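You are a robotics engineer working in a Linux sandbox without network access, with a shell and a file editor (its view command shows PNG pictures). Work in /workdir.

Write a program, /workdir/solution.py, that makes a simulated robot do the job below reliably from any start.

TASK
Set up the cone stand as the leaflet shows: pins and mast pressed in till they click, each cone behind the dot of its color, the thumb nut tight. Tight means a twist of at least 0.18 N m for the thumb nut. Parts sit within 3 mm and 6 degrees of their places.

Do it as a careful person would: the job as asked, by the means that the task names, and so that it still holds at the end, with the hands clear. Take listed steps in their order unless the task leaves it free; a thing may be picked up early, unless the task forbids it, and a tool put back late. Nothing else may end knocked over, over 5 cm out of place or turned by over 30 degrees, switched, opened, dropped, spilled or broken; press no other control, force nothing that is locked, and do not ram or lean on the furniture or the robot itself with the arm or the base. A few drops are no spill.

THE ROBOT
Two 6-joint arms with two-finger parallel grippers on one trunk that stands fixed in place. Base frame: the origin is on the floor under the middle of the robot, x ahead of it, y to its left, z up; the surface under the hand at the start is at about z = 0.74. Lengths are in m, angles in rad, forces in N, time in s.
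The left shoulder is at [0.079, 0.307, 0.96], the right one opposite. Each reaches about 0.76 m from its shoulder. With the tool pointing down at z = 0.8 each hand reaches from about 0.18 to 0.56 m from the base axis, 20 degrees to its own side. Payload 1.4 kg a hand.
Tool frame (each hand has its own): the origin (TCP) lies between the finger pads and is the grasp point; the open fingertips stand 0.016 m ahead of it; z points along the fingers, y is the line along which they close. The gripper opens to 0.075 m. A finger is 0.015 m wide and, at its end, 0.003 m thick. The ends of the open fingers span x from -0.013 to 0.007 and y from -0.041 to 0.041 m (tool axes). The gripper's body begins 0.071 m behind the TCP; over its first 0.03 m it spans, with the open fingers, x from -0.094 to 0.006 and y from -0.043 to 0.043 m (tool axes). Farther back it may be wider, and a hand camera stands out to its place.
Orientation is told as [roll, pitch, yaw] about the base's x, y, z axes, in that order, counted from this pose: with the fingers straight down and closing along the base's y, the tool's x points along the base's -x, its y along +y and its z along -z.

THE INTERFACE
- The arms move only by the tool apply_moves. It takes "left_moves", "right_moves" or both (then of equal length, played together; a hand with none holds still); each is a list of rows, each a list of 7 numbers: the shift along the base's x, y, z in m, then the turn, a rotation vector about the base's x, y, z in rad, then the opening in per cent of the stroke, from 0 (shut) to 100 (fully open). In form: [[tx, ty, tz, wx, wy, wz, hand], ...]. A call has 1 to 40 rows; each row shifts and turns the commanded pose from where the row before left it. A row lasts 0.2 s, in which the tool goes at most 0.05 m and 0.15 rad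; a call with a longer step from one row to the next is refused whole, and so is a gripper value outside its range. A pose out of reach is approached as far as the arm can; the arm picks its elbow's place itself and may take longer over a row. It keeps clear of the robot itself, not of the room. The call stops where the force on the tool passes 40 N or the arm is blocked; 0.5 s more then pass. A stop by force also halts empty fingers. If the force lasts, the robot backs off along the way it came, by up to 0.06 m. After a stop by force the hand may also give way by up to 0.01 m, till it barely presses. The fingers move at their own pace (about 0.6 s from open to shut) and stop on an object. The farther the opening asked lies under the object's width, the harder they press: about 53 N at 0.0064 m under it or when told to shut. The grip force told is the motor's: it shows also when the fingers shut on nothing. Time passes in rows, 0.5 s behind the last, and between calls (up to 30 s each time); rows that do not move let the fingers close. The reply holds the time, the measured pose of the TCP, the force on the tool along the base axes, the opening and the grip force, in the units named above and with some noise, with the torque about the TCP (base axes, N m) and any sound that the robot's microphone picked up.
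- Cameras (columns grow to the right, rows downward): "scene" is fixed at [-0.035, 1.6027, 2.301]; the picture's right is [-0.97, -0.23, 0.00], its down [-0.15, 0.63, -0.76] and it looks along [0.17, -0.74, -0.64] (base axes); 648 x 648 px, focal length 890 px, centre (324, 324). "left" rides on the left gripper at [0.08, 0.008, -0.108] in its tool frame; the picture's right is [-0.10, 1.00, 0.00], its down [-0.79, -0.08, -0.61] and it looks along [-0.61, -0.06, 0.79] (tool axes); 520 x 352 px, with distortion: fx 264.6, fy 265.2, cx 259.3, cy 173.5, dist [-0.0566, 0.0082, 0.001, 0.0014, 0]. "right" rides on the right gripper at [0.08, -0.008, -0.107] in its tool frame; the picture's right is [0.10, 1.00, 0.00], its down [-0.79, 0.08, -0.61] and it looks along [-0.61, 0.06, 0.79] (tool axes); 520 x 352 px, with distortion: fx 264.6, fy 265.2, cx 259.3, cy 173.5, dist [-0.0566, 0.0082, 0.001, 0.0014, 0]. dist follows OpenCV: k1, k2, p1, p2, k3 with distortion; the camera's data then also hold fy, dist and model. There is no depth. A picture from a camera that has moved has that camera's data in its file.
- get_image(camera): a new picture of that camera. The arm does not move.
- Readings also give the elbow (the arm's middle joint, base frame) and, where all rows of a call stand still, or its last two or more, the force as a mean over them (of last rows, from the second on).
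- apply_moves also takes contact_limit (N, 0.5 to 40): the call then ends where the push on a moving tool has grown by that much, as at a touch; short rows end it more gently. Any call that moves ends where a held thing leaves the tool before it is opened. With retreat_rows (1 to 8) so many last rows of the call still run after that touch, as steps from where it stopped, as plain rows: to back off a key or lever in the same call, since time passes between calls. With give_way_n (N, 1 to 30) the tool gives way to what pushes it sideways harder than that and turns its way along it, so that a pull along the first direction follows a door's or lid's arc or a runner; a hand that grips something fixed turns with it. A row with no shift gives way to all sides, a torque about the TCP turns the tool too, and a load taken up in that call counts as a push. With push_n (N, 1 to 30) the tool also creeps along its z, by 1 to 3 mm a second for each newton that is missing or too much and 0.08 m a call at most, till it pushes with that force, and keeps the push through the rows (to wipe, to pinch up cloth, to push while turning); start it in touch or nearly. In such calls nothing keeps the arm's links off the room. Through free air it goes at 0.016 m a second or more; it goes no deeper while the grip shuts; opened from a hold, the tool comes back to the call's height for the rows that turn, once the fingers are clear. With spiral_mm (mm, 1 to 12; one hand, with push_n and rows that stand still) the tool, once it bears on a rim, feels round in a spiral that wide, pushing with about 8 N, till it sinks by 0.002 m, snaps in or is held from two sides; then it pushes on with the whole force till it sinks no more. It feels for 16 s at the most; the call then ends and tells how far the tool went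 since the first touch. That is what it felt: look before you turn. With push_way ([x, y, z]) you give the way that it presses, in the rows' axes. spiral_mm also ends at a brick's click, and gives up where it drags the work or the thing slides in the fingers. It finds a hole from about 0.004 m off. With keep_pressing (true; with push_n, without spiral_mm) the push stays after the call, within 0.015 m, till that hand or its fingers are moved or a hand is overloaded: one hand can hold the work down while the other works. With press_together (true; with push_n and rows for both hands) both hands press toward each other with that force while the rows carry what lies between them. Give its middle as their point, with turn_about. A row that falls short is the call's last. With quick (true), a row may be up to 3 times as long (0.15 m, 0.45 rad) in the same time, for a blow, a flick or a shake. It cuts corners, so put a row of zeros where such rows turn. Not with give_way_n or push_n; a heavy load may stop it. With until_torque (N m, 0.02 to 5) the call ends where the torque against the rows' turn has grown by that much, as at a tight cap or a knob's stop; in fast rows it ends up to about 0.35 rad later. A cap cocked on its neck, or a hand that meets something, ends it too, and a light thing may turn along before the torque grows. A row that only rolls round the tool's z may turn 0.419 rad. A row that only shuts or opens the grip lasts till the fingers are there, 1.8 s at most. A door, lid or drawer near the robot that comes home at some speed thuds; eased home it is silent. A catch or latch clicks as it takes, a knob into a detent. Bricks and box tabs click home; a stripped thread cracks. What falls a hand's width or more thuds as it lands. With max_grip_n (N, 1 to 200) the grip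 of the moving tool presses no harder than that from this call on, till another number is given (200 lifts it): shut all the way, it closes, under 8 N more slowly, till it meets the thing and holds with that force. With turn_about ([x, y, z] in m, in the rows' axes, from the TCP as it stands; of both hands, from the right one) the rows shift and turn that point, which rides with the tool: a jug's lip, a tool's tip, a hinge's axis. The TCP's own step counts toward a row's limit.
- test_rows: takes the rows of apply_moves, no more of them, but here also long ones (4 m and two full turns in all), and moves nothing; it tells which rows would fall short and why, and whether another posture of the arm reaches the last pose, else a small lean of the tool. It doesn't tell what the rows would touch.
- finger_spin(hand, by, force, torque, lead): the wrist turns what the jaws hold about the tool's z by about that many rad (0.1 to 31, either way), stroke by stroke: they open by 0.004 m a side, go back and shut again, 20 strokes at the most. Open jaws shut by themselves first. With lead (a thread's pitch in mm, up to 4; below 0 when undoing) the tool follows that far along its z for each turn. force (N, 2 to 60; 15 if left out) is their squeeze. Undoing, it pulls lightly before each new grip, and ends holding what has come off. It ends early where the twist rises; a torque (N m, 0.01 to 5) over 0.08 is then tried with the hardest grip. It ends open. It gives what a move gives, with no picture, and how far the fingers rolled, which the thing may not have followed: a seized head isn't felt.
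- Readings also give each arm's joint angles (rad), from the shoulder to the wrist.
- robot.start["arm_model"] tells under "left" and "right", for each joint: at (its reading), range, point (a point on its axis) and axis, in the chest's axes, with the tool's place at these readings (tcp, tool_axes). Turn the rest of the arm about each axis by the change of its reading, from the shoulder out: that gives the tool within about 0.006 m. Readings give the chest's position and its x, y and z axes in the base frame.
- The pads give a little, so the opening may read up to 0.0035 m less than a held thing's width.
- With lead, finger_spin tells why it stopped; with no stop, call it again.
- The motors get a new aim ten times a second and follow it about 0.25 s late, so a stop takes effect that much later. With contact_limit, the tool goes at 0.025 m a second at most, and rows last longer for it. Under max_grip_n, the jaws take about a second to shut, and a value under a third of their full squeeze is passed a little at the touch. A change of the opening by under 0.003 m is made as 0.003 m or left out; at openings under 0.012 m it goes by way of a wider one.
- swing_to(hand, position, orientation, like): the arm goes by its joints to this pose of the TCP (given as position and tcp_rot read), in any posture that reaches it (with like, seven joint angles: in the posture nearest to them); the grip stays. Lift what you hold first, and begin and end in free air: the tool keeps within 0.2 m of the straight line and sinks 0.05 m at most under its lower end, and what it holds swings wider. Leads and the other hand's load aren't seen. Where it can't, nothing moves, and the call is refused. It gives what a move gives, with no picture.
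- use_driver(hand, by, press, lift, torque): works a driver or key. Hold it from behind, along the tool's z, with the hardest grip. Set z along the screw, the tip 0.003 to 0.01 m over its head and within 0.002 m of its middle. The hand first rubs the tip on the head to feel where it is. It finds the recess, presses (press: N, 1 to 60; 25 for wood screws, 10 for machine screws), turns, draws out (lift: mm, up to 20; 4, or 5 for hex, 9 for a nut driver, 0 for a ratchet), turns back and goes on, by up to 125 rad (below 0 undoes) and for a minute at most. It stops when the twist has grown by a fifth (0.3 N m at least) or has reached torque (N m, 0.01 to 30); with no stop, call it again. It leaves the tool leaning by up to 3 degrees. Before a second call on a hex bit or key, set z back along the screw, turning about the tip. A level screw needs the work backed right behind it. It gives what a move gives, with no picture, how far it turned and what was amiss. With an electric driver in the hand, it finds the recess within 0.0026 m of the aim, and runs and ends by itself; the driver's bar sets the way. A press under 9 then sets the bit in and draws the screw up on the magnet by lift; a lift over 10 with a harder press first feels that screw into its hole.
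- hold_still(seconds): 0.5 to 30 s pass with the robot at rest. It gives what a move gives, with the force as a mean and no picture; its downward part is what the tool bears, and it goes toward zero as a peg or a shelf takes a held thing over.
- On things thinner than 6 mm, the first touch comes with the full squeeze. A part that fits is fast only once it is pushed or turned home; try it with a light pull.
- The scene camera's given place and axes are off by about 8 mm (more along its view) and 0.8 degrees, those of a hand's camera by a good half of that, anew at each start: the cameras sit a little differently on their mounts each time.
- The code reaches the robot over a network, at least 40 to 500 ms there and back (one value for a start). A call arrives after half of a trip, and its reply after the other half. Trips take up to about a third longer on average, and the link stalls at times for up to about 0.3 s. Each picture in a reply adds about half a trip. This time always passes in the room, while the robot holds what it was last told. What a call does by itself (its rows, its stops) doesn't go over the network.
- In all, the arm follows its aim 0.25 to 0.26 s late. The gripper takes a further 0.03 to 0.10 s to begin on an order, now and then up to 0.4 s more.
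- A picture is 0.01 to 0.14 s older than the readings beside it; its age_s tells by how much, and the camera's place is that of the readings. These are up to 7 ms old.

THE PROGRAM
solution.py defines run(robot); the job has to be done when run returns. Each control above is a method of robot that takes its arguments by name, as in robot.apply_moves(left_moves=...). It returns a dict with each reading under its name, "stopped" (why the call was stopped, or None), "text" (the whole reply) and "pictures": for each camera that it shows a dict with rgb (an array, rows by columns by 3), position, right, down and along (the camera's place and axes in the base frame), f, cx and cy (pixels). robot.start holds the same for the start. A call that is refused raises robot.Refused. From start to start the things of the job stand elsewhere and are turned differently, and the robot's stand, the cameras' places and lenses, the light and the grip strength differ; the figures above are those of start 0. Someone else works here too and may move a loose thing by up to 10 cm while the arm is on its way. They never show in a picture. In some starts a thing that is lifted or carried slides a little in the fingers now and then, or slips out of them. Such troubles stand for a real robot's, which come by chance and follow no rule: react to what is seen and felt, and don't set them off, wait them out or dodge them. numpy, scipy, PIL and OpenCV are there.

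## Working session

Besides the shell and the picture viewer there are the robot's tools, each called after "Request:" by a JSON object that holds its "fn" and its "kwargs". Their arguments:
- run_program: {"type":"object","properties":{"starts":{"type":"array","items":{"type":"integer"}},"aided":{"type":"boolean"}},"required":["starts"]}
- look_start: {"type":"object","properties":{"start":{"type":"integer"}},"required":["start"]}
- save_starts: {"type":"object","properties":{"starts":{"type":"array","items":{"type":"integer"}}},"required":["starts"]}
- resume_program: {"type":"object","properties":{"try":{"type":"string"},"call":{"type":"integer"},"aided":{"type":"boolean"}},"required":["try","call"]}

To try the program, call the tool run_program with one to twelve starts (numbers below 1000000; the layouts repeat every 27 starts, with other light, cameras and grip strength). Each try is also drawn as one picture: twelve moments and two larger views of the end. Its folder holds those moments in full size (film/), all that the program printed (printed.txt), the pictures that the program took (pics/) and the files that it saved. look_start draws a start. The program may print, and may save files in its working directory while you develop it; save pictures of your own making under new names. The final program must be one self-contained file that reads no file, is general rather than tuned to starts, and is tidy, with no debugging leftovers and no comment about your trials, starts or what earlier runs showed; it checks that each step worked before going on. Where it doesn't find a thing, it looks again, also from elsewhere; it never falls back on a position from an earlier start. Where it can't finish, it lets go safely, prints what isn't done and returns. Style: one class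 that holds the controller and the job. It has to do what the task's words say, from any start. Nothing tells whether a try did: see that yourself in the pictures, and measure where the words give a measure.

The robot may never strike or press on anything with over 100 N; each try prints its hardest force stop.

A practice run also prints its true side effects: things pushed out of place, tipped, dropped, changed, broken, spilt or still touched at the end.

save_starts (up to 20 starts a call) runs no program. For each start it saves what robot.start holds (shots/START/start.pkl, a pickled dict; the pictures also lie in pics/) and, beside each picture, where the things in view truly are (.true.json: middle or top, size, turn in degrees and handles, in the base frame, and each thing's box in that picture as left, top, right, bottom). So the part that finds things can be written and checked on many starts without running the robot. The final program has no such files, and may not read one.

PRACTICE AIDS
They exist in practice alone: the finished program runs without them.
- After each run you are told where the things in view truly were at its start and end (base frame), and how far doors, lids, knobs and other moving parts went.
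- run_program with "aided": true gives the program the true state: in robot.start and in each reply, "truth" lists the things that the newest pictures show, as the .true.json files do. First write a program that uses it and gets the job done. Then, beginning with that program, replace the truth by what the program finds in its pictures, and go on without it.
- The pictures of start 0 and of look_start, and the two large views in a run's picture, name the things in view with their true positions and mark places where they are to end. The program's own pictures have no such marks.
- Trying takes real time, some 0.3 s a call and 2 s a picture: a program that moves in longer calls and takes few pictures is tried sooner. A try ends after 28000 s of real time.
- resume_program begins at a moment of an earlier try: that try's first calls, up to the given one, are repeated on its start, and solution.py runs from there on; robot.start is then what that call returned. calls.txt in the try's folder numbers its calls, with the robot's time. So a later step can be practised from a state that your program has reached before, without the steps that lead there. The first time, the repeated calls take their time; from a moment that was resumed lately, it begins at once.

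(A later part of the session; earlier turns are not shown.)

```bash
cd /workdir; cat src/a_geo.py src/d_ctl.py
```

```text
"""Sets up the cone stand: pins, holders, cones, mast, guide bar and thumb nut.

The arms' readings are off by millimetres and degrees, so the hand cameras do the measuring.
Each camera is first tied to its fingers, then both arms are calibrated on the stand's base, and
every part is found by fitting its outline to the edges in a picture.  Poses are 4 x 4 matrices.
"""
import functools
import itertools
import math
from types import SimpleNamespace as Record

import cv2
import numpy as np
from scipy.linalg import block_diag
from scipy.ndimage import distance_transform_edt
from scipy.spatial.transform import Rotation

MM = 0.001
DEG = math.pi / 180
UP = np.array([0.0, 0.0, 1.0])
TABLE, TRAY, RIM = 0.74, 0.748, 0.755   # heights of the table, a tray's floor and its rim

# ------------------------------------------------------------------------------------ poses


def turn(vector):
    """Rotation matrix of a rotation vector."""
    return cv2.Rodrigues(np.asarray(vector, float))[0]


def turn_of(matrix):
    """Rotation vector of a rotation matrix."""
    return Rotation.from_matrix(matrix[:3, :3]).as_rotvec()


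def pose(position=(0, 0, 0), rotation=np.eye(3)):
    result = np.eye(4)
    result[:3, :3], result[:3, 3] = rotation, position
    return result


def shift(x=0.0, y=0.0, z=0.0):
    return pose((x, y, z))


def spin(angle):
    return pose(rotation=turn(UP * angle))


def nudge(step):
    """Pose of a six-vector: a shift and a rotation vector."""
    return pose(step[:3], turn(step[3:]))


def gap(start, end):
    """The six-vector that leads from one pose to another, in the first one's axes."""
    between = inverse(start) @ end
    return np.r_[between[:3, 3], turn_of(between)]


def inverse(frame):
    return pose(-frame[:3, 3] @ frame[:3, :3], frame[:3, :3].T)


def carry(frame, points):
    return np.asarray(points) @ frame[:3, :3].T + frame[:3, 3]


def place_of(frame):
    return frame[:3, 3]


def heading(frame):
    return math.atan2(frame[1, 0], frame[0, 0])


def tilt_of(frame):
    return math.acos(min(1.0, frame[2, 2]))


def wrap(angle, period=2 * math.pi):
    return (angle + period / 2) % period - period / 2


def norm(vectors):
    return np.linalg.norm(vectors, axis=-1)


def unit(vectors):
    return vectors / (norm(vectors)[..., None] + 1e-12)


def skew(v):
    return np.array([[0, -v[2], v[1]], [v[2], 0, -v[0]], [-v[1], v[0], 0]])


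def transport(frame):
    """Matrix that turns a six-vector in a frame's axes into one in its parent's axes."""
    rotation = frame[:3, :3]
    return np.block([[rotation, skew(frame[:3, 3]) @ rotation], [np.zeros((3, 3)), rotation]])


def spread(*sigmas):
    return np.diag(np.square(sigmas))


FINGERS_DOWN = np.diag([-1.0, 1.0, -1.0])


def hand_pose(position, yaw, lean):
    """Tool pose that faces along yaw, with the fingers leaning forward from straight down."""
    return pose(position, turn(UP * yaw) @ turn([0, -lean, 0]) @ FINGERS_DOWN)


# -------------------------------------------------------------------------------------- arm

SHOULDER_OUT, UPPER_ARM, FOREARM, WRIST = 0.02, 0.264, (0.245, 0.06), 0.074
WRIST_TO_TOOL = np.array([0.044, 0.0, 0.1663])
TOOL_AXES = np.array([[0, 0, 1.0], [0, 1, 0], [-1, 0, 0]])
JOINT_LOW = np.array([-2.0, -1.535, 0.035, -1.535, 0.035, -2.059])
JOINT_HIGH = np.array([2.0, 2.059, 3.054, 1.535, 3.106, 2.059])
JOINT_LAG = np.array([6, 13, 10, 10, 10, 8]) * 1e-3   # how far friction keeps each joint behind
JOINT_STIFFNESS = np.array([80, 80, 80, 10, 10, 10.0])
ARM_ERRORS = np.r_[[0.03] * 6, [0.002] * 3, [0.004] * 3, [0.04] * 3]


def shoulder(side):
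    """Where the first joint's axis is; side is 1 for the right arm and -1 for the left."""
    return np.array([0.06, -0.3 * side, 0.96])


def forward(side, q):
    """Tool pose, joint places and joint axes for six joint angles."""
    first = turn((0, 0, side * q[0]))
    upper = first @ turn((0, q[1], 0))
    fore = upper @ turn((0, q[2] - math.pi / 2, 0))
    wrist = fore @ turn((0, q[3], 0))
    swung = wrist @ turn((0, 0, side * (math.pi / 2 - q[4])))
    tool = swung @ turn((side * q[5], 0, 0)) @ TOOL_AXES
    places = np.cumsum([shoulder(side), SHOULDER_OUT * first[:, 0], UPPER_ARM * upper[:, 2],
                        fore @ (FOREARM[0], 0, FOREARM[1]), WRIST * wrist[:, 0], 0 * UP], axis=0)
    axes = np.array([side * UP, *[first[:, 1]] * 3, -side * wrist[:, 2], side * swung[:, 0]])
    return pose(places[5] + tool @ WRIST_TO_TOOL, tool), places, axes


def backward(side, tool):
    """Joint angles for a tool pose, or None if it is too far."""
    wrist = carry(tool, -WRIST_TO_TOOL) - shoulder(side)
    swing = math.atan2(wrist[1], wrist[0])
    m = turn((0, 0, -swing)) @ tool[:3, :3] @ TOOL_AXES.T
    pitch = math.atan2(-m[2, 0], m[0, 0])
    out = math.hypot(wrist[0], wrist[1]) - SHOULDER_OUT - WRIST * math.cos(pitch)
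    up = wrist[2] + WRIST * math.sin(pitch)
    fore = math.hypot(*FOREARM)
    cosine = (out * out + up * up - UPPER_ARM ** 2 - fore ** 2) / (2 * UPPER_ARM * fore)
    if abs(cosine) > 1:
        return None
    bend = math.acos(cosine)
    q2 = math.atan2(out, up) - math.atan2(fore * math.sin(bend), UPPER_ARM + fore * cosine)
    q3 = bend + math.atan2(FOREARM[1], FOREARM[0])
    return np.array([side * swing, q2, q3, pitch - q2 - q3 + math.pi / 2,
                     math.pi / 2 - side * math.asin(max(-1.0, min(1.0, m[1, 0]))),
                     side * math.atan2(-m[1, 2], m[1, 1])])


def joint_room(q):
    """How far the joints are from their ends and the elbow from being stretched."""
    if q is None:
        return -1.0
    return min((q - JOINT_LOW).min(), (JOINT_HIGH - q).min(), (q[2] - 0.4) / 3)


def lead_for(side, q, point, force):
    """How far the command must lead the soft joints for them to put a force on a point."""
    _, places, axes = forward(side, q)
    return (np.cross(point - places, force) * axes).sum(1) / JOINT_STIFFNESS


def weight_torques(q):
    """Rough torque of the arm's own weight on the shoulder, elbow and wrist."""
    fore = q[1] + q[2] - math.pi / 2
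    wrist = 1.6 * math.cos(fore + q[3])
    elbow = wrist + 4.5 * math.cos(fore - 0.24)
    return np.array([elbow + 7.6 * math.sin(q[1]), elbow, wrist])


def joint_errors(errors, q):
    """True minus read joint angles.  errors: six offsets, three sags, the tool's six-vector."""
    return errors[:6] + np.r_[0, errors[6:9] * weight_torques(q), 0, 0]


def true_tool(side, errors, q):
    return forward(side, q + joint_errors(errors, q))[0] @ nudge(errors[9:])


def read_joints(side, errors, tool):
    """The joint readings at which the tool truly has this pose, or None."""
    true = backward(side, tool @ inverse(nudge(errors[9:])))
    if true is None:
        return None
    return true - joint_errors(errors, true - errors[:6])


# -------------------------------------------------------------------------------- clearance

FINGER_BALLS = 24


@functools.lru_cache(64)
def hand_balls(opening):
    """Balls (x, y, z, radius) in the tool frame that fill the fingers, gripper and camera."""
    finger = [(4, 1.5, 13, 3), (-4, 1.5, 13, 3), (3, 3, 0, 4), (-12, 3, 0, 4), (2, 5, -15, 6),
              (-25, 5, -15, 6), (-2, 9, -35, 10), (-22, 9, -35, 10), (-40, 7, -35, 8),
              (-6, 14, -58, 15), (-32, 14, -58, 15), (-58, 12, -58, 14)]
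    balls = [(x, s * (y + opening / MM / 2), z, r) for x, y, z, r in finger for s in (-1, 1)]
    balls += [(x, y, -85, 20) for x in (-12, -44, -76) for y in (-28, 0, 28)]
    balls += [(-44, 0, -125, 35), (-44, 0, -165, 38), (-95, 0, -165, 35)]
    balls += [(x, 0, -118, 9) for x in (0, 20, 40, 60)] + [(88, 0, -118, 19)]
    return np.array(balls) * MM


def block(frame, half_x, half_y, radius, low, high):
    """An upright obstacle with a rounded rectangle as its footprint."""
    return [*frame[:2, 3], heading(frame), half_x, half_y, radius, low, high]


def floor(height):
    return block(shift(0.6), 0.45, 1.2, 0.0, 0.6, height)


def clearance(balls, blocks):
    """Least distance from any of the balls to any of the blocks."""
    x, y, yaw, half_x, half_y, radius, low, high = np.asarray(blocks).T
    dx, dy, z = balls[:, :1] - x, balls[:, 1:2] - y, balls[:, 2:3]
    along = np.maximum(abs(dx * np.cos(yaw) + dy * np.sin(yaw)) - half_x, 0)
    across = np.maximum(abs(dy * np.cos(yaw) - dx * np.sin(yaw)) - half_y, 0)
    beside, above = np.hypot(along, across) - radius, np.maximum(low - z, z - high)
    outside = np.hypot(np.maximum(beside, 0), np.maximum(above, 0))
    return (outside + np.minimum(np.maximum(beside, above), 0) - balls[:, 3:]).min()



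def apart(balls, others):
    """Least distance between two sets of balls."""
    return (norm(balls[:, None, :3] - others[:, :3]) - balls[:, 3:] - others[:, 3]).min()


def limb_balls(side, q):
    """Balls along the forearm and the hand, as wide as the robot keeps its arms apart."""
    flange, places, _ = forward(side, q)
    line = [*np.linspace(places[2], places[3], 7), *np.linspace(places[4], carry(flange, (-0.044, 0, -0.09)), 4)]
    return np.c_[line, np.full(len(line), 0.075)]

# ------------------------------------------------------------------------------- controller

TRUNK = [block(shift(0.085), 0.09, 0.48, 0.0, 0.84, 0.905), block(shift(-0.04), 0, 0, 0.07, 0.9, 1.6)]
ROW_SHIFT, ROW_TURN = 0.038, 0.115
SIGHT = np.array([-math.sin(19 * DEG), 0, math.cos(19 * DEG)])   # past the fingers, tool axes
# Views from above as the left hand takes them: x, y, yaw and lean (degrees).
HIGH_VIEWS = [(0.37, 0.12, -15, 20), (0.30, 0.05, -80, 6), (0.30, 0.25, -70, 6), (0.30, 0.44, -65, 6),
              (0.40, 0.30, 0, 24), (0.36, 0.47, 15, 16), (0.30, 0.36, 75, 6), (0.30, 0.17, 60, 6)]
MORE_VIEWS = [(0.28, 0.30, 0, 2), (0.29, 0.10, -30, 3), (0.28, 0.52, 60, 8), (0.42, 0.2, 50, 20),
              (0.42, 0.42, -45, 20), (0.33, 0.0, -10, 14)]
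GIVE = 0.35 * MM        # how far the readings sink for each newton that the hand presses with
ORDER = ('pin', 'holder', 'cone', 'mast', 'bar', 'nut')
NEAR_ENOUGH = 0.44      # with the base's middle at this x the arms reach over its mast
PITCH, TIGHT = 1 * MM, 0.26
ATTEMPTS = 6
TOOL_DOUBT = spread(*[1.2 * MM] * 3, *[0.004] * 3)   # what the calibration leaves open
LOOSE, INFL = 0.1, 2


class ConeStand:
    """Controls both arms and puts the stand together.  A step that fails raises RuntimeError."""

    def __init__(self, robot):
        self.robot = robot
        self.state = np.zeros(33)     # the errors of both arms, then the base's x, y and yaw
        self.doubt = spread(*ARM_ERRORS, *ARM_ERRORS, 1, 1, 1)
        self.hands = [Record(name=name, side=side, span=slice(15 * k, 15 * k + 15), order=100.0,
                             load=None, mount=None, tied=False, cream=None, lag=JOINT_LAG, sag=np.zeros(6))
                      for k, (name, side) in enumerate((('left', -1), ('right', 1)))]
        self.take_readings(robot.start)
        for hand in self.hands:
            hand.aim = hand.read
            hand.mount = inverse(hand.read) @ self.given_camera(robot.start['pictures'][hand.name])
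        self.colours = None           # of the base's dots from left to right, once it is found
        self.base, self.rack = Part('base'), Part('rack')
        self.socket = Part('socket', parent=self.base, seat=pose(SOCKET * (1, 1, 0) + UP * BASE_TOP))
        self.mast = Part('mast', parent=self.rack, seat=RACK_SEATS['mast'][0])
        self.bar, self.nut = Part('bar'), Part('nut')
        self.parts = [self.base, self.socket, self.rack, Part('block', parent=self.rack, seat=self.mast.seat),
                      *[Part('pin', parent=self.rack, seat=seat) for seat in RACK_SEATS['pin']],
                      self.mast, *[Part('cone', colour) for colour in SPOTS if colour != 'dark'], self.bar,
                      *[Part('holder') for _ in range(4)], self.nut]
        self.ceiling = TABLE + 0.2    # all that is not yet surveyed is taken to be lower than this
        self.bare = self.tray = None  # maps of the ground
        self.clutter, self.rims = [], []
        self.clicked, self.pulls = False, 0

    def note(self, *words):
        pass

    # ---- readings and commands

    def take_readings(self, reply):
        for hand in self.hands:
            rotation = Rotation.from_euler('xyz', reply[hand.name + '_tcp_rot']).as_matrix()
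            hand.read = pose(reply[hand.name + '_position'], rotation @ FINGERS_DOWN)
            hand.q = np.delete(reply[hand.name + '_joint angles'], 2)
            hand.opening = reply[hand.name + '_opening']
            hand.force = np.array(reply[hand.name + '_ft_force'])
            hand.torque = np.array(reply[hand.name + '_ft_torque'])

    @staticmethod
    def given_camera(picture):
        axes = np.c_[picture['right'], picture['down'], picture['along']]
        return pose(picture['position'], Rotation.from_matrix(axes).as_matrix())

    def other(self, hand):
        return self.hands[hand is self.hands[0]]

    def tool(self, hand, q=None):
        """The tool's true pose, now or at given joint readings."""
        return true_tool(hand.side, self.state[hand.span], hand.q if q is None else q)

    def joints(self, hand, tool):
        return read_joints(hand.side, self.state[hand.span], tool)

    def joints_for(self, hand, tool):
        q = self.joints(hand, tool)
        if joint_room(q) < 0:
            raise RuntimeError(f'a pose is out of the {hand.name} arm\'s reach')
        return q

    def send(self, hand, path, **options):
        """Commands a row for each set of joint angles, or more where the step would be too long."""
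        aims = [hand.aim]
        for q in path:
            step = gap(aims[-1], forward(hand.side, q)[0])
            count = int(max(norm(step[:3]) / 0.049, norm(step[3:]) / 0.148)) + 1
            aims += [aims[-1] @ nudge(step * (k + 1) / count) for k in range(count)]
        rows = [[*(place_of(b) - place_of(a)).tolist(), *turn_of(b @ inverse(a)).tolist(), float(hand.order)]
                for a, b in zip(aims, aims[1:])]
        for first in range(0, len(rows), 40):
            reply = self.apply(hand, rows[first:first + 40], aims[min(first + 40, len(rows))], **options)
            if reply['stopped'] or reply['short']:
                raise RuntimeError(f'the {hand.name} arm was stopped: {reply["stopped"] or "out of reach"}')

    def apply(self, hand, rows, aim, **options):
        """Plays rows.  After a stop the robot's aim is taken to be where the tool is."""
        reply = dict(self.robot.apply_moves(**{hand.name + '_moves': rows}, **options))
        self.take_readings(reply)
        reply['short'] = 'out of reach' in reply['text']
        self.clicked |= any(word in row for row in reply['text'].split('\n') if row.startswith('heard')
                            for word in ('snap', 'click'))
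        hand.aim = hand.read if reply['stopped'] or reply['short'] else aim
        return reply

    def stay(self, hand, rows=1, **options):
        return self.apply(hand, [[0.0] * 6 + [float(hand.order)]] * rows, hand.aim, **options)
< truncated lines 362-379 >
...m(steps[:, :3]).max() / ROW_SHIFT, norm(steps[:, 3:]).max() / ROW_TURN)
        return list(np.linspace(start, end, int(rows / pace) + 2)[1:])

    def straight(self, hand, start, end, step):
        """Joint angles, one set a row, along a straight line of the tool."""
        move, twist = place_of(end) - place_of(start), turn_of(end @ inverse(start))
        count = int(max(norm(move) / step, norm(twist) / (3 * step))) + 1
        return [self.joints_for(hand, pose(place_of(start) + share * move, turn(share * twist) @ start[:3, :3]))
                for share in np.linspace(0, 1, count + 1)[1:]]

    def follow(self, hand, path, pushes=None):
        """Takes the joints along a path, with the command ahead of them by their lag and their sag.

        Both are learnt in free air.  In touch with something, pushes gives each row's further lead.
        """
        lead, aims = np.clip(self.aimed_joints(hand) - hand.q - hand.sag, -hand.lag, hand.lag), []
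        for before, q in zip([hand.q] + path, path):
            lead = np.clip(lead + 8 * (q - before), -hand.lag, hand.lag)
            aims.append(q + lead + hand.sag)
        distance = norm(path[-1] - hand.q)
        self.send(hand, aims if pushes is None else np.add(aims, pushes))
        if pushes is None:
            miss = np.clip(path[-1] - hand.q, -0.03, 0.03) * (abs(lead) == hand.lag)
            hand.sag = hand.sag + (0.7 if distance > 0.4 else 0.5) * miss
            hand.lag = np.clip(hand.lag + 0.1 * miss * np.sign(lead), 0.5 * JOINT_LAG, 1.6 * JOINT_LAG)
        self.check_hold(hand)

    def slide(self, hand, goal, step=0.012):
        """Moves the tool straight to a pose in free air."""
        self.follow(hand, self.straight(hand, self.tool(hand), goal, step))

    def stroke(self, hand, goal):
        """Lifts the tool and lowers it to a pose, every joint from the same side each time."""
        q, top = self.joints_for(hand, goal), shift(z=0.007) @ goal
        way = self.joints_for(hand, top) - q
        way = np.where(abs(way) > 0.004, np.sign(way), 1) * np.maximum(abs(way), 0.008)
        rise = shift(z=max(0.0, top[2, 3] - self.tool(hand)[2, 3])) @ self.tool(hand)
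        self.follow(hand, self.straight(hand, self.tool(hand), rise, 0.006) + self.straight(hand, rise, top, 0.012)[:-1]
                    + [q + share * way for share in (1, 1, 0.6, 0.25, 0)])

    def bear(self, hand, goal, point, forces, wiggle=0.0):
        """Moves toward a pose while a point in the tool's frame pushes with one force a row."""
        path = self.straight(hand, self.tool(hand), goal, 0.006)
        path += path[-1:] * (len(forces) - len(path))
        forces = [forces[0]] * (len(path) - len(forces)) + list(forces)
        self.follow(hand, path, [lead_for(hand.side, path[-1], carry(goal, point), force)
                                 + wiggle * hand.lag * (1, 1, -1, 1, 1, 1) * (-1) ** k * (k < len(path) - 1)
                                 for k, force in enumerate(forces)])

    # ---- paths

    def part_blocks(self, without=()):
        """All parts that are known and not held."""
        return [piece for part in self.parts if part.frame is not None and part.hand is None
                and part not in without for piece in blocks_of(part)]

    def blocks(self, without=()):
        return TRUNK + self.clutter + self.part_blocks(without)

    def gauge(self, hand, others=None):
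        """A function that tells the room round an arm at given joint angles.

        It counts the table, all known things, and the other arm now or at other joint angles.
        """
        other = self.other(hand)
        others = [other.q] if others is None else others
        blocks = np.array(self.blocks() + [floor(self.ceiling)])
        body = np.vstack([self.balls(other, q) for q in others])
        limbs = np.vstack([limb_balls(other.side, q) for q in others])

        def room(q):
            balls = self.balls(hand, q)
            return min(clearance(balls, blocks), apart(balls, body), apart(limb_balls(hand.side, q), limbs))

        return room

    def balls(self, hand, q, opening=None, load=True):
        """Balls that fill the hand, its load and the forearm; the fingers come first."""
        errors = self.state[hand.span]
        flange, places, _ = forward(hand.side, q + joint_errors(errors, q))
        own = hand_balls(hand.opening if opening is None else opening)
        if load and hand.load is not None:
            own = np.vstack([own, balls_at(hand.load.grip, BALLS[hand.load.kind])])
        arm = np.c_[np.linspace(places[2], places[3], 5), np.full(5, 0.045)]
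        return np.vstack([balls_at(flange @ nudge(errors[9:]), own), arm])

    def route(self, hand, goal):
        """Joint-space corners of a path that keeps clear of all known things."""
        start, room_at = hand.q, self.gauge(hand)
        ends = [(self.balls(hand, q), room_at(q)) for q in (start, goal)]

        def travelled(a, b):
            return norm(a[:, :3] - b[:, :3]).max()

        def clear(a, b):
            count = int(travelled(self.balls(hand, a), self.balls(hand, b)) / 0.015) + 2
            for share in sorted(np.linspace(0, 1, count), key=lambda s: abs(s - 0.5)):
                balls = self.balls(hand, a + share * (b - a))
                need = min(0.025, *[room - 0.002 + 0.1 * travelled(balls, end) for end, room in ends])
                if room_at(a + share * (b - a)) < need:
                    return False
            return True

        def ways_out(q):
            tool = self.tool(hand, q)
            outward = unit((place_of(tool) - shoulder(hand.side)) * (1, 1, 0))
            corners = [self.joints(hand, pose(place_of(tool) + up * UP - back * outward,
                                              turn(lean * np.cross(outward, UP)) @ tool[:3, :3]))
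                       for up in (0.04, 0.09, 0.15, 0.22) for back in (-0.06, 0.0, 0.05, 0.12)
                       for lean in (0.0, 0.4)]
            return [q] + [c for c in corners if joint_room(c) > 0.03 and clear(q, c)]

        if clear(start, goal):
            return [goal]
        pairs = [(a, b) for ups in [ways_out(goal)] for a in ways_out(start) for b in ups]
        for a, b in sorted(pairs, key=lambda p: norm(p[0] - start) + norm(p[1] - p[0]) + norm(goal - p[1])):
            if clear(a, b):
                return [q for q in (a, b) if q is not start and q is not goal] + [goal]
        raise RuntimeError(f'no clear path for the {hand.name} arm')

    def travel(self, hand, goal):
        corners = [hand.q] + self.route(hand, self.joints_for(hand, goal))
        path = []
        for a, b in zip(corners, corners[1:]):
            path += self.leg(hand, a, b, 0.85 if hand.load else 1.0) + [b]
        self.follow(hand, path)

    def park(self, hand):
        rest = hand_pose((0.24, -0.45 * hand.side, 1.03), -0.6 * hand.side, 20 * DEG)
        if norm(place_of(self.tool(hand)) - place_of(rest)) > 0.04:
            self.travel(hand, rest)

    # ---- cameras and calibration

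    def look(self, hand):
        """A picture of a hand's camera, with the grippers marked as hiding what is behind them."""
        picture = self.robot.get_image(camera=hand.name)['pictures'][hand.name]
        shot = make_shot(picture, self.tool(hand) @ hand.mount)
        other = self.other(hand)
        shot.hand, shot.q, shot.opening, shot.other = hand, hand.q, hand.opening, (other, other.q, other.opening)
        self.mark_gripper(shot)
        return shot

    def mark_gripper(self, shot):
        shot.camera = self.tool(shot.hand, shot.q) @ shot.hand.mount
        shot.hidden[:] = 0
        for hand, q, opening in ((shot.hand, shot.q, shot.opening), shot.other):
            for piece in gripper_pieces(opening):
                corners = carry(self.tool(hand, q), piece)
                if hand is shot.hand or carry(inverse(shot.camera), corners)[:, 2].min() > 0.03:
                    cover(shot.hidden, shot, corners)

    def tie_camera(self, shot):
        """Finds the open fingers in a picture and so the camera's place on the hand."""
        hand, outline = shot.hand, finger_outline(shot.hand.side)
        view = shot, np.zeros_like(shot.hidden)
        start = best_shift([view], [self.tool(hand, shot.q)], outline, grid(MM, 0.015, 0.015, 0.015))
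        fit = fit_outline(view, outline, start, spread(*[0.005] * 3, *[0.006] * 3))
        if fit.share > 0.7:
            hand.mount, hand.tied = inverse(fit.frame) @ shot.camera, True
            self.mark_gripper(shot)

    def put(self, part, frame):
        """Notes where a part is, and with it all that sits in it."""
        part.frame = frame
        if frame is not None:
            part.last = place_of(frame)
        for child in self.parts:
            if child.parent is part:
                self.put(child, None if frame is None else frame @ child.seat)

    def forget(self, part):
        """Notes that a loose part's place is no longer known."""
        if not part.done and part is not self.socket:
            self.put(part, part.frame)
            self.put(part.parent if part.parent is self.rack else part, None)

    def masked(self, shot, subject=None):
        """The shot's mask with the known parts added that may hide the subject (None: any)."""
        hidden, eye = shot.hidden.copy(), place_of(shot.camera)
        for part in self.parts:
            if part.frame is None or part in (subject, self.base, self.socket):
                continue
            frame = self.tool(part.hand) @ part.grip if part.hand else part.frame
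            corners = carry(frame, HULLS[part.kind])
            if subject is not None and not part.hand and part.parent is not subject and (
                    corners[:, 2].max() < subject.frame[2, 3] + 0.008 or part is subject.parent
                    or norm(frame[:2, 3] - eye[:2]) > norm(subject.frame[:2, 3] - eye[:2]) - 0.01):
                continue
            if carry(inverse(shot.camera), corners)[:, 2].min() > 0.01:
                cover(hidden, shot, corners, 3)
        return hidden

    def see_base(self, shot):
        """The base's pose as this picture shows it, or None.  It also improves the calibration."""
        view, fit = (shot, self.masked(shot)), None
        if self.colours:
            start = best_shift([view], [self.base.frame], base_outline, grid(MM, 0.008, 0.008, 0))
            fit = fit_outline(view, base_outline, start, spread(0.004, 0.004, 0.002, 0.006, 0.006, 0.02))
        if fit is None or fit.share < 0.75 or fit.hits < 60:
            found = find_base(shot, self.colours)
            if found is None:
                return None
            if self.colours is None:
                self.state[30:] = *found.frame[:2, 3], heading(found.frame)
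            fit = fit_outline(view, base_outline, found.frame, spread(*[0.008] * 3, *[0.03] * 3))
            if fit.share < 0.65 or fit.hits < 60:
                return None
            self.colours = found.colours
        seen = inverse(shot.camera) @ fit.frame
        self.learn(shot, seen, fit.doubt)
        self.mark_gripper(shot)
        pixels = project(shot, carry(shot.camera @ seen, PLAIN))
        plain = in_view(shot, pixels, view[1])
        if plain.sum() > 8:
            cream = np.median(sample(shot.smooth, pixels)[plain], 0)
            shot.hand.cream = cream if shot.hand.cream is None else 0.8 * shot.hand.cream + 0.2 * cream
        return shot.camera @ seen

    def learn(self, shot, seen, noise):
        """Kalman update of the arm's errors and the base's place from one sight of the base."""
        hand = shot.hand

        def miss(state):
            camera = true_tool(hand.side, state[hand.span], shot.q) @ hand.mount
            return gap(seen, inverse(camera) @ shift(*state[30:32], TABLE) @ spin(state[32]))

        lever = transport(inverse(hand.mount @ seen))
        noise = 3 * noise + lever @ spread(*[0.7 * MM] * 3, *[0.003] * 3) @ lever.T
        for drift in (0.1 * MM, 0.05):
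            doubt = self.doubt + spread(*[0] * 30, drift, drift, 5 * drift)
            state = self.state
            for _ in range(3):
                off = miss(state)
                slopes = np.array([miss(state + 1e-5 * axis) - off for axis in np.eye(33)]).T / 1e-5
                surprise = off + slopes @ (self.state - state)
                weight = np.linalg.inv(slopes @ doubt @ slopes.T + noise)
                gain = doubt @ slopes.T @ weight
                state = self.state - gain @ surprise
            if surprise @ weight @ surprise < 25:
                self.state, self.doubt = state, doubt - gain @ slopes @ doubt
                break
        self.put(self.base, shift(*self.state[30:32], TABLE) @ spin(self.state[32]))

    def view_poses(self, hand, target, distances, leans, turns, others=None):
        """Clear and reachable tool poses whose camera sees the target past the fingers."""
        room_at, away = self.gauge(hand, others), target - shoulder(hand.side)
        for distance, lean, angle in itertools.product(distances, leans, turns):
            tool = hand_pose(target, math.atan2(away[1], away[0]) + angle * DEG, lean * DEG)
            tool = tool @ pose(-place_of(hand.mount) - distance * SIGHT)
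            q = self.joints(hand, tool)
            if joint_room(q) > 0.06 and room_at(q) > 0.025:
                yield tool

    def high_view(self, hand, x, y, yaw, lean):
        """A picture from above everything; y and yaw are given as for the left hand."""
        self.travel(hand, hand_pose((x, -hand.side * y, 1.0), -hand.side * yaw * DEG, lean * DEG))
        return self.look(hand)

    def seek_base(self, hand):
        """Looks for the base from above; at first this also ties the camera to the open fingers."""
        self.park(self.other(hand))
        for view in ((0.34, 0.1, -20, 12), (0.28, 0.1, -20, 2), (0.37, 0.1, -20, 24), (0.35, 0.0, -20, 16),
                     (0.27, 0.0, -10, 8), (0.3, 0.2, -45, 10)):
            shot = self.high_view(hand, *view)
            if not hand.tied:
                self.tie_camera(shot)
            if hand.tied and self.see_base(shot) is not None:
                return
        raise RuntimeError(f'the {hand.name} camera does not find the base')

    def calibrate(self, hand, distances, count):
        """Looks at the base from several sides, and returns the shots."""
        views = [(tool, self.joints(hand, tool)) for tool in self.view_poses(
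            hand, carry(self.base.frame, (-0.01, 0, BASE_TOP)), distances, (-5, 8, 20, 32), range(-60, 61, 20))]
        shots, used = [], []
        while views and len(shots) < count and len(used) < 2 * count:
            used.append(hand.q)
            self.travel(hand, max(views, key=lambda view: norm(np.array(used) - view[1]).min())[0])
            shot = self.look(hand)
            if self.see_base(shot) is not None:
                shots.append(shot)
        return shots
```

```bash
cd /workdir; sed -n 100,135p src/d_ctl.py; cat src/e_see.py
```

```text
        reply = dict(self.robot.apply_moves(**{hand.name + '_moves': rows}, **options))
        self.take_readings(reply)
        reply['short'] = 'out of reach' in reply['text']
        self.clicked |= any(word in row for row in reply['text'].split('\n') if row.startswith('heard')
                            for word in ('snap', 'click'))
        hand.aim = hand.read if reply['stopped'] or reply['short'] else aim
        return reply

    def stay(self, hand, rows=1, **options):
        return self.apply(hand, [[0.0] * 6 + [float(hand.order)]] * rows, hand.aim, **options)

    def open_to(self, hand, width):
        hand.order = 100 * min(1.0, width / STROKE)
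        self.stay(hand)

    def shut(self, hand, force):
        hand.order = 0.0
        self.stay(hand, 3, max_grip_n=force)

    def aimed_joints(self, hand):
        q = backward(hand.side, hand.aim)
        return hand.q if q is None else q

    def leg(self, hand, start, end, pace=1.0):
        """Joint angles, one set a row, along a straight line in joint space."""
        frames = [forward(hand.side, q)[0] for q in np.linspace(start, end, 9)]
        steps = np.array([gap(a, b) for a, b in zip(frames, frames[1:])])
        rows = 8 * max(norm(steps[:, :3]).max() / ROW_SHIFT, norm(steps[:, 3:]).max() / ROW_TURN)
        return list(np.linspace(start, end, int(rows / pace) + 2)[1:])

    def straight(self, hand, start, end, step):
        """Joint angles, one set a row, along a straight line of the tool."""
        move, twist = place_of(end) - place_of(start), turn_of(end @ inverse(start))
        count = int(max(norm(move) / step, norm(twist) / (3 * step))) + 1
        return [self.joints_for(hand, pose(place_of(start) + share * move, turn(share * twist) @ start[:3, :3]))
                for share in np.linspace(0, 1, count + 1)[1:]]

    # ---- finding the parts

    def survey(self):
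        """Calibrates both arms, maps the ground and finds all parts."""
        for hand in self.hands:
            self.slide(hand, shift(z=1.01 - self.tool(hand)[2, 3]) @ self.tool(hand), 0.03)
        shots = []
        for hand in self.hands:
            self.seek_base(hand)
            shots += self.calibrate(hand, (0.36, 0.42, 0.48), 3)
            for view in HIGH_VIEWS:
                shots.append(self.high_view(hand, *view))
                self.see_base(shots[-1])
        self.study(shots)
        self.find_lost()
        self.ceiling = TRAY
        for hand in self.hands[::-1]:
            self.park(self.other(hand))
            self.calibrate(hand, (0.2, 0.25), 3)

    def study(self, shots):
        for shot in shots:
            self.mark_gripper(shot)
        for part in self.lost():
            self.identify(part, shots)
        colours = ground_colours([(shot, self.masked(shot)) for shot in shots])
        trays, self.bare, self.tray = ground_map(colours, self.base.frame)
        self.rims = [floor(TABLE)] + [rim for tray in trays for rim in rim_blocks(tray)]
        self.clutter = clutter_blocks(self.bare | self.tray, self.base.frame[0, 3] + 0.12)

    def lost(self):
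        return [part for part in self.parts if part.frame is None and part.parent is None]

    def find_lost(self):
        """Looks from above for the parts whose places are not known, nearest views first."""
        if not self.lost():
            return
        near, shots = self.lost()[0].last, []

        def distance(hand, view):
            x, y, yaw, lean = view
            ahead = 0.35 * math.tan((lean + 19) * DEG) - 0.1
            return math.hypot(x + ahead * math.cos(yaw * DEG) - near[0],
                              y + ahead * math.sin(yaw * DEG) + hand.side * near[1])

        for hand, view in sorted(itertools.product(self.hands, HIGH_VIEWS + MORE_VIEWS),
                                 key=lambda pair: distance(*pair))[:16]:
            self.park(self.other(hand))
            shots.append(self.high_view(hand, *view))
            if len(shots) % 2 == 0:
                for part in self.lost():
                    self.identify(part, shots[-6:])
                if not self.lost():
                    return
        raise RuntimeError(f'the {self.lost()[0].kind} is not found')

    def identify(self, part, shots):
        """Searches the whole table in some shots for a lost part."""
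        views, best, last = [(shot, self.masked(shot)) for shot in shots], None, part.last
        for frame in likely_places(views, part.kind, part.colour or SECTIONS[part.kind][0], 4):
            part.frame = frame
            fit = self.fit_resting(part, shots, 0.012)
            if fit is not None and (best is None or fit.share > best.share):
                best = fit
                if fit.share > 0.75:
                    break
        part.frame, part.last = None, last
        if best is not None and best.share > 0.5:
            self.put(part, best.frame)

    def fit_resting(self, part, shots, reach):
        """Fits a part that is not held in its three best shots; None if none shows enough of it."""
        outline = outline_of(part)
        views = [(shot, self.masked(shot, part)) for shot in shots]
        sights = [sight_of(*view, outline, part.frame) for view in views]
        views = [views[k] for k in np.argsort(sights)[-3:] if sights[k] > max(12, 0.3 * max(sights))]
        if not views:
            return None
        tilt = 0.15 if part.parent is None and part.kind in ('holder', 'bar', 'nut') else 0.015
        middle = shift(z=SHAPES[part.kind][-1][-1] * MM / 2)
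        starts = [part.frame @ middle @ pose(rotation=turn((0, roll, 0))) @ inverse(middle)
                  for roll in ((0, -0.4, 0.4) if part.kind == 'bar' and part.parent is None else (0,))]
        offsets = grid(max(0.7 * MM, reach / 10), reach, reach, 0)
        doubt = spread(0.005, 0.005, 0.003, tilt, tilt, 0.06)
        return max((fuse([match(view, outline, start, offsets, doubt) for view in views]) for start in starts),
                   key=lambda fit: fit.share)

    def relocate(self, part, shot, reach):
        """Refits a part near where it was, and tells whether it is there."""
        fit = self.fit_resting(part, [shot], reach)
        if fit is None or fit.share < 0.45:
            return False
        if part.parent is self.rack:
            part.seat = inverse(part.parent.frame) @ fit.frame
        self.put(part, fit.frame)
        return True

    def check_surroundings(self, shot):
        """Raises if a loose part that should show in a shot has been moved."""
        moved = []
        for part in self.parts:
            if part.kind not in SECTIONS or part.frame is None or part.parent or part.hand:
                continue
            if not 0.03 < carry(inverse(shot.camera), place_of(part.frame))[2] < 0.35:
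                continue
            _, pixels, normals, _ = trace(shot, part.frame, outline_of(part))
            pixels = pixels - 5 * normals
            seen = in_view(shot, pixels, self.masked(shot, part))
            if seen.sum() > 25 and seen.mean() > 0.4:
                tinted = sample(tint_mask(shot, part.colour or SECTIONS[part.kind][0]), pixels)[seen].mean()
                if tinted < 0.35 and not self.relocate(part, shot, 0.012):
                    moved.append(part)
        for part in moved:
            self.forget(part)
        if moved:
            raise RuntimeError(f'the {moved[0].kind} has been moved')

    # ---- measuring a held part

    def landmarks(self, shot, lever):
        """Sights of the base and of the parts that are fixed to it; lever(frame) gives their levers."""
        sights = [sighting(shot, self.masked(shot), base_outline, self.base.frame, lever(self.base.frame))]
        for part in self.parts:
            covered = any(other.done and other.kind == 'cone' and norm(other.frame[:2, 3] - part.frame[:2, 3]) < 0.01
                          for other in self.parts if part.done)
            if part.done and part.kind in ('pin', 'mast', 'bar') and not covered:
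                sights.append(sighting(shot, self.masked(shot, part), outline_of(part), part.frame, lever(part.frame)))
        return [sight for sight in sights if sight_of(shot, sight.hidden, sight.outline, sight.frame) > 1]

    def fit_against_stand(self, part, frame, doubt, shots, outline):
        """Fits a part along with the stand in some shots, whose cameras are each a little off.

        The unknowns are six-vectors: the part's move, then each shot's tool's error.  A held part
        shares the error of the last shot, which is its own hand's.
        """
        count, tools = len(shots), [self.tool(shot.hand, shot.q) for shot in shots]

        def lever(index, at, by):
            return np.kron(np.eye(count + 1)[index], transport(inverse(at) @ by))

        own = lever(0, frame, frame)
        whole = own + lever(count, frame, tools[-1]) if part.hand else own
        sights, marks = [], []
        for k, (shot, tool) in enumerate(zip(shots, tools), 1):
            hidden = shot.hidden if shot.hand is part.hand else self.masked(shot, part)
            sights.append(sighting(shot, hidden, outline, frame, whole - lever(k, frame, tool)))
            marks += self.landmarks(shot, lambda at: -lever(k, at, tool))
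        step, after = adjust(sights + marks, block_diag(doubt, *[TOOL_DOUBT] * count))
        return Record(frame=frame @ nudge(whole @ step), step=step[:6], doubt=after[:6, :6], marks=marks,
                      shares=[sight.share for sight in sights if sight.count > 12] or [0.0])

    def fit_held(self, part, shots, outline):
        """Fits a held part.  If it does not show where it was held, it is sought as having slid or turned."""
        tool, lever = self.tool(part.hand), transport(inverse(part.hold))
        roll, pitch = (0.01, 0.03) if part.kind in ('pin', 'mast') else (0.04, 0.05)
        loose = lever @ spread(0.002, 0.001, 0.003, roll, pitch, roll) @ lever.T
        start = tool @ part.hold
        fit = self.fit_against_stand(part, start, loose if part.doubt is None else part.doubt + LOOSE * loose, shots, outline)
        if min(fit.shares) < 0.8:
            frames = [tool @ pose(rotation=turn((0, angle * DEG, 0))) @ part.hold for angle in range(-24, 25, 2)]
            axis = fit.frame[:3, 2]
            offsets = grid(MM, 0.006, 0.012) @ np.array([np.cross(tool[:3, 1], axis), 1.5 * axis])
            views = [(shot, shot.hidden if shot.hand is part.hand else self.masked(shot, part)) for shot in shots]
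            slid = best_shift(views, frames, outline, offsets)
            wide = self.fit_against_stand(part, slid, loose, shots, outline)
            self.note('   wide', np.round(fit.shares, 2).tolist(), np.round(wide.shares, 2).tolist(), gap(fit.frame, wide.frame) * ((1000,) * 3 + (57,) * 3))
            if np.mean(wide.shares) > np.mean(fit.shares) + 0.1:
                fit, start = wide, slid
        if max(fit.shares) > 0.6:
            part.hold = inverse(tool) @ start @ nudge(fit.step)
            part.doubt = INFL * fit.doubt if len(shots) > 1 else part.doubt
        return fit

    def measure(self, part, place=None, lookouts=()):
        """Measures a held part against its place, with its own camera and the other from lookouts."""
        hand, witness, shots, sunk = part.hand, self.other(part.hand), [], -1
        for lookout in sorted(lookouts, key=lambda tool: norm(gap(self.tool(witness), tool))):
            if norm(gap(self.tool(witness), lookout)[:3]) > 0.02:
                self.travel(witness, lookout)
            shots.append(self.look(witness))
        self.check_hold(hand)
        shots.append(self.look(hand))
        if place is not None and place.parent is not None:
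            for shot in shots:
                self.see_base(shot)
            for shot in shots:
                self.mark_gripper(shot)
            if part.kind in RACK_SEATS:
                sunk = place.entry - self.height(part, place)
        part.frame = self.tool(hand) @ part.grip
        fit = self.fit_held(part, shots, outline_of(part, sunk))
        count, hits = sum(mark.count for mark in fit.marks), sum(mark.hits for mark in fit.marks)
        self.note('measure', part.kind, np.round(fit.shares, 2).tolist(), f'marks {hits}/{count}', 'grip', gap(part.frame, fit.frame) * ((1000,) * 3 + (57,) * 3))
        if place is not None and place.parent is not None and count > 60 and hits < 0.4 * count:
            raise RuntimeError('the stand does not show where it was')
        if max(fit.shares) < 0.4:
            raise RuntimeError(f'the {part.kind} does not show in the fingers')
        part.frame, part.grip = fit.frame, inverse(self.tool(hand)) @ fit.frame

    def lookouts(self, part, place, seated):
        """Poses for the other hand from which its camera sees a held part meet its place."""
        if not place.lookouts:
            return []
        hand, witness = part.hand, self.other(part.hand)
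        target = carry(place_frame(place), UP * place.entry)
        hover = self.joints_for(hand, shift(z=place.entry + 3 * MM) @ seated)
        arm = [hand.q, hover] + [self.joints_for(hand, tool) for tool in (seated, seated @ shift(z=-0.05))]
        blocks = self.part_blocks([self.base, self.socket, place.parent])
        balls, options = self.balls(hand, hover, load=False), []
        for tool in self.view_poses(witness, target, (0.19, 0.23, 0.27, 0.32, 0.38), (5, 17, 28, 38, 46),
                                    range(-90, 91, 10), arm):
            way = place_of(tool @ witness.mount) - target
            ray = np.c_[target + np.linspace(0.06, 0.8, 30)[:, None] * way, np.zeros(30)]
            if min(clearance(ray, blocks), apart(ray, balls)) > 0.004:
                options.append((tool, unit(way), norm(way)))
        own = [unit(carry(self.tool(hand, hover), place_of(hand.mount)) - target)] * (place.lookouts == 1)
        best = max(itertools.combinations(options, min(place.lookouts, len(options))), key=lambda chosen: (
            min([0.8] + [norm(np.cross(a, b)) for a, b in itertools.combinations(own + [o[1] for o in chosen], 2)])
            - sum(option[2] + 0.3 * option[1][2] for option in chosen)))
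        return [option[0] for option in best]
```

```bash
cd /workdir; cat src/f_plan.py
```

```text
    # ---- planning a grasp

    def grasp_pose(self, part, way):
        """The tool's pose for taking a part.

        A way gives the hand's azimuth in the part's frame, its lean, its roll, and the share of the
        part's tilt that it follows.
        """
        spec, tipped = GRIPS[part.kind], np.cross(UP, part.frame[:3, 2])
        level = turn(-unit(tipped) * tilt_of(part.frame) * (1 - way.follow * (tilt_of(part.frame) > 5 * DEG)))
        frame = pose(carry(part.frame, UP * spec.height), level @ part.frame[:3, :3])
        tool = (frame @ spin(way.azimuth) @ pose(rotation=turn((way.roll, 0, 0)))
                @ hand_pose((0, 0, 0), 0, way.lean) @ shift(z=-spec.ahead))
        tips = balls_at(tool, hand_balls(spec.wide)[:FINGER_BALLS])
        return pose(frame[:3, 2] * max(0.0, TABLE + 2 * MM - (tips[:, 2] - tips[:, 3]).min())) @ tool

    def ease(self, hand, tools, opening, others, own, least=0.15):
        """Up to 1: how much room the joints and the hand have at all of some poses; 0 if too little.

        Only the gripper's body has to keep clear of the blocks called own.
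        """
        poses = []
        for tool in tools:
            poses.append(self.joints(hand, tool))
            if joint_room(poses[-1]) < 0.25 * least:
                return 0.0
        worst = 1.0
        for q in poses:
            balls = self.balls(hand, q, opening, False)
            worst = min(worst, joint_room(q) / 0.2, clearance(balls, others) / 0.015,
                        clearance(balls[FINGER_BALLS:], own) / 0.015)
            if worst < least:
                return 0.0
        return worst * (1 - 0.04 * abs(poses[0][5]) - 0.1 * abs(poses[0][4] - math.pi / 2))

    def surroundings(self, part, place=None):
        """The blocks of other things, and those of a part and of what it sits in or goes into."""
        parent = part.parent if place is None else place.parent
        spot = (part.frame if place is None else place_frame(place))[:2, 3]
        near = [p for p in self.parts if p is part or p.frame is not None and parent is not None and (
            p is self.base is parent or p.kind != 'rack' and norm(p.frame[:2, 3] - spot) < 0.01)]
        own = [piece for p in near if p is not part or place is None for piece in blocks_of(p)]
        return np.array(self.blocks(near)), np.array([floor(TRAY - 0.004)] + own)

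    def taking(self, hand, part, way, others, own, least=0.15):
        spec, tool = GRIPS[part.kind], self.grasp_pose(part, way)
        tools = [tool, shift(z=spec.lift) @ tool, tool @ shift(z=-0.045), tool @ shift(z=-0.09)]
        return self.ease(hand, tools, spec.wide, others, own, least)

    def takings(self, part):
        """For each hand's name and lean: the ease of the best way to take a part, and that way."""
        spec, blocks, found = GRIPS[part.kind], self.surroundings(part), {}
        fits = [(1, 0)] + [(0.5, 0), (0, 0)] * (tilt_of(part.frame) > 5 * DEG)
        fits += [(1, roll) for roll in (-9, 9, -17, 17) if part.parent is None]
        for hand, lean in itertools.product(self.hands, spec.leans):
            best = 0.0, None
            for follow, roll in fits:
                worth = 1 - (abs(roll) + (1 - follow) * tilt_of(part.frame) / DEG) / 30
                for azimuth in spec.azimuths if worth > best[0] else ():
                    way = Record(azimuth=azimuth * DEG, lean=lean * DEG, follow=follow, roll=roll * DEG)
                    best = max(best, (worth * self.taking(hand, part, way, *blocks), way), key=lambda pair: pair[0])
            found[hand.name, lean] = best
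        return found

    def settings(self, hand, part, grip, place):
        """The ease of setting a part down at a place, for each turn about the place's z."""
        spec, blocks, eases = GRIPS[part.kind], self.surroundings(part, place), {}
        for angle in spec.turns:
            tool = place_frame(place) @ spin(angle * DEG) @ inverse(grip)
            tools = [tool, shift(z=place.entry + HOVER) @ tool, tool @ shift(z=-0.05)]
            eases[angle] = self.ease(hand, tools, spec.width + 0.014, *blocks)
        return eases

    @staticmethod
    def widest_stroke(eases):
        """The longest run of turns (degrees, lowest and highest) that are all easy."""
        runs = [list(run) for easy, run in itertools.groupby(range(-360, 360, 15), lambda a: eases[a % 360] > 0.35)
                if easy]
        longest = max(runs, key=len, default=[0])
        return longest[0], longest[-1]

    def leavings(self, part, place):
        """For each hand's name and lean: the ease of the best way to set a part down at a place."""
        spec, found = GRIPS[part.kind], {}
        for hand, lean in itertools.product(self.hands, spec.leans):
            tool = hand_pose(UP * spec.height, spec.azimuths[0] * DEG, lean * DEG) @ shift(z=-spec.ahead)
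            eases = self.settings(hand, part, inverse(tool), place)
            if part is self.nut and place.parent:
                low, high = self.widest_stroke(eases)
                found[hand.name, lean] = min(1.0, (high - low) / 165) * (high - low >= 30)
            else:
                found[hand.name, lean] = max(eases.values())
        return found

    def pair_up(self, part, place, takings, leavings):
        """The best plan that takes a part to a place; its ease is 0 if there is none."""
        def ease(key):
            return min(takings[key][0], leavings[key]) * (1 - 0.012 * abs(key[1] - GRIPS[part.kind].leans[0]))

        key = max(takings, key=ease)
        return Record(part=part, place=place, hand=self.hands[key[0] == 'right'], way=takings[key][1], ease=ease(key))

    def next_plan(self, parts, places):
        """Shares places out among parts and chooses what to do first: far places before near ones."""
        takings = [self.takings(part) for part in parts]
        leavings = [self.leavings(parts[0], place) for place in places]
        table = [[self.pair_up(part, place, taking, leaving) for place, leaving in zip(places, leavings)]
                 for part, taking in zip(parts, takings)]
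        choices = [[row[k] for row, k in zip(table, order)] for order in itertools.permutations(range(len(places)))]
        plans = max((plans for plans in choices if all(p.part.colour == p.place.colour for p in plans)),
                    key=lambda plans: sum(math.log(plan.ease + 0.01) for plan in plans))
        return max(plans, key=lambda plan: (
            min(plan.ease, 0.4), round(norm(place_of(place_frame(plan.place)) - shoulder(plan.hand.side)), 2),
            plan.ease))

    def spare_places(self, part, keep_out=()):
        """Places on free, level ground where a part can be set down, the best first."""
        half_x, half_y, radius = np.array(SHAPES[part.kind][0][:3]) * MM
        reach = [int(size / CELL) * 2 + 1 for size in (half_x + radius + 0.008, 0.8 * half_y + radius + 0.008)]
        blocks, spots = np.array(self.clutter + self.part_blocks([part]) + list(keep_out)), []
        for ground, height in ((self.bare, TABLE), (self.tray, TRAY)):
            level = cv2.erode(np.uint8(ground), np.ones(reach, np.uint8))[::3, ::3] > 0
            for x, y in CELLS[::3, ::3][level]:
                away = math.hypot(x - 0.06, abs(y) - 0.3)
                if 0.24 < away < 0.55:
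                    room = clearance(balls_at(shift(x, y, height), BALLS[part.kind]), blocks)
                    if room > 0.012:
                        spots.append((abs(away - 0.36) + 0.25 * abs(y) + 0.2 * norm(part.frame[:2, 3] - (x, y))
                                      - 4 * min(room, 0.045), x, y, height))
        chosen = []
        for _, *spot in sorted(spots):
            if len(chosen) < 20 and all(norm(np.subtract(spot, other)) > 0.045 for other in chosen):
                chosen.append(spot)
        return [new_place(None, shift(*spot)) for spot in chosen]

    def spare_place(self, part):
        """Where a held part can be put down for now."""
        for place in self.spare_places(part):
            if max(self.settings(part.hand, part, part.grip, place).values()) > 0:
                return place
        raise RuntimeError(f'there is no place to put the {part.kind} down')

    def spare_plan(self, part, places, keep_out=()):
        """A plan that sets a part down on the ground, from where it can reach one of its places."""
        takings, onward = self.takings(part), [self.leavings(part, place) for place in places]
        origin, best = part.frame, None
        for place in self.spare_places(part, keep_out) if part.kind not in RACK_SEATS else ():
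            plan = self.pair_up(part, place, takings, self.leavings(part, place))
            if plan.ease > (best.ease if best else 0) and places:
                part.frame = place.seat
                again = self.takings(part)
                plan.ease = min(plan.ease, max(self.pair_up(part, None, again, leaving).ease for leaving in onward))
                part.frame = origin
            if best is None or plan.ease > best.ease:
                best = plan
            if best.ease > 0.55:
                break
        if best is None or best.ease == 0:
            raise RuntimeError(f'there is no way to move the {part.kind}')
        return best
```

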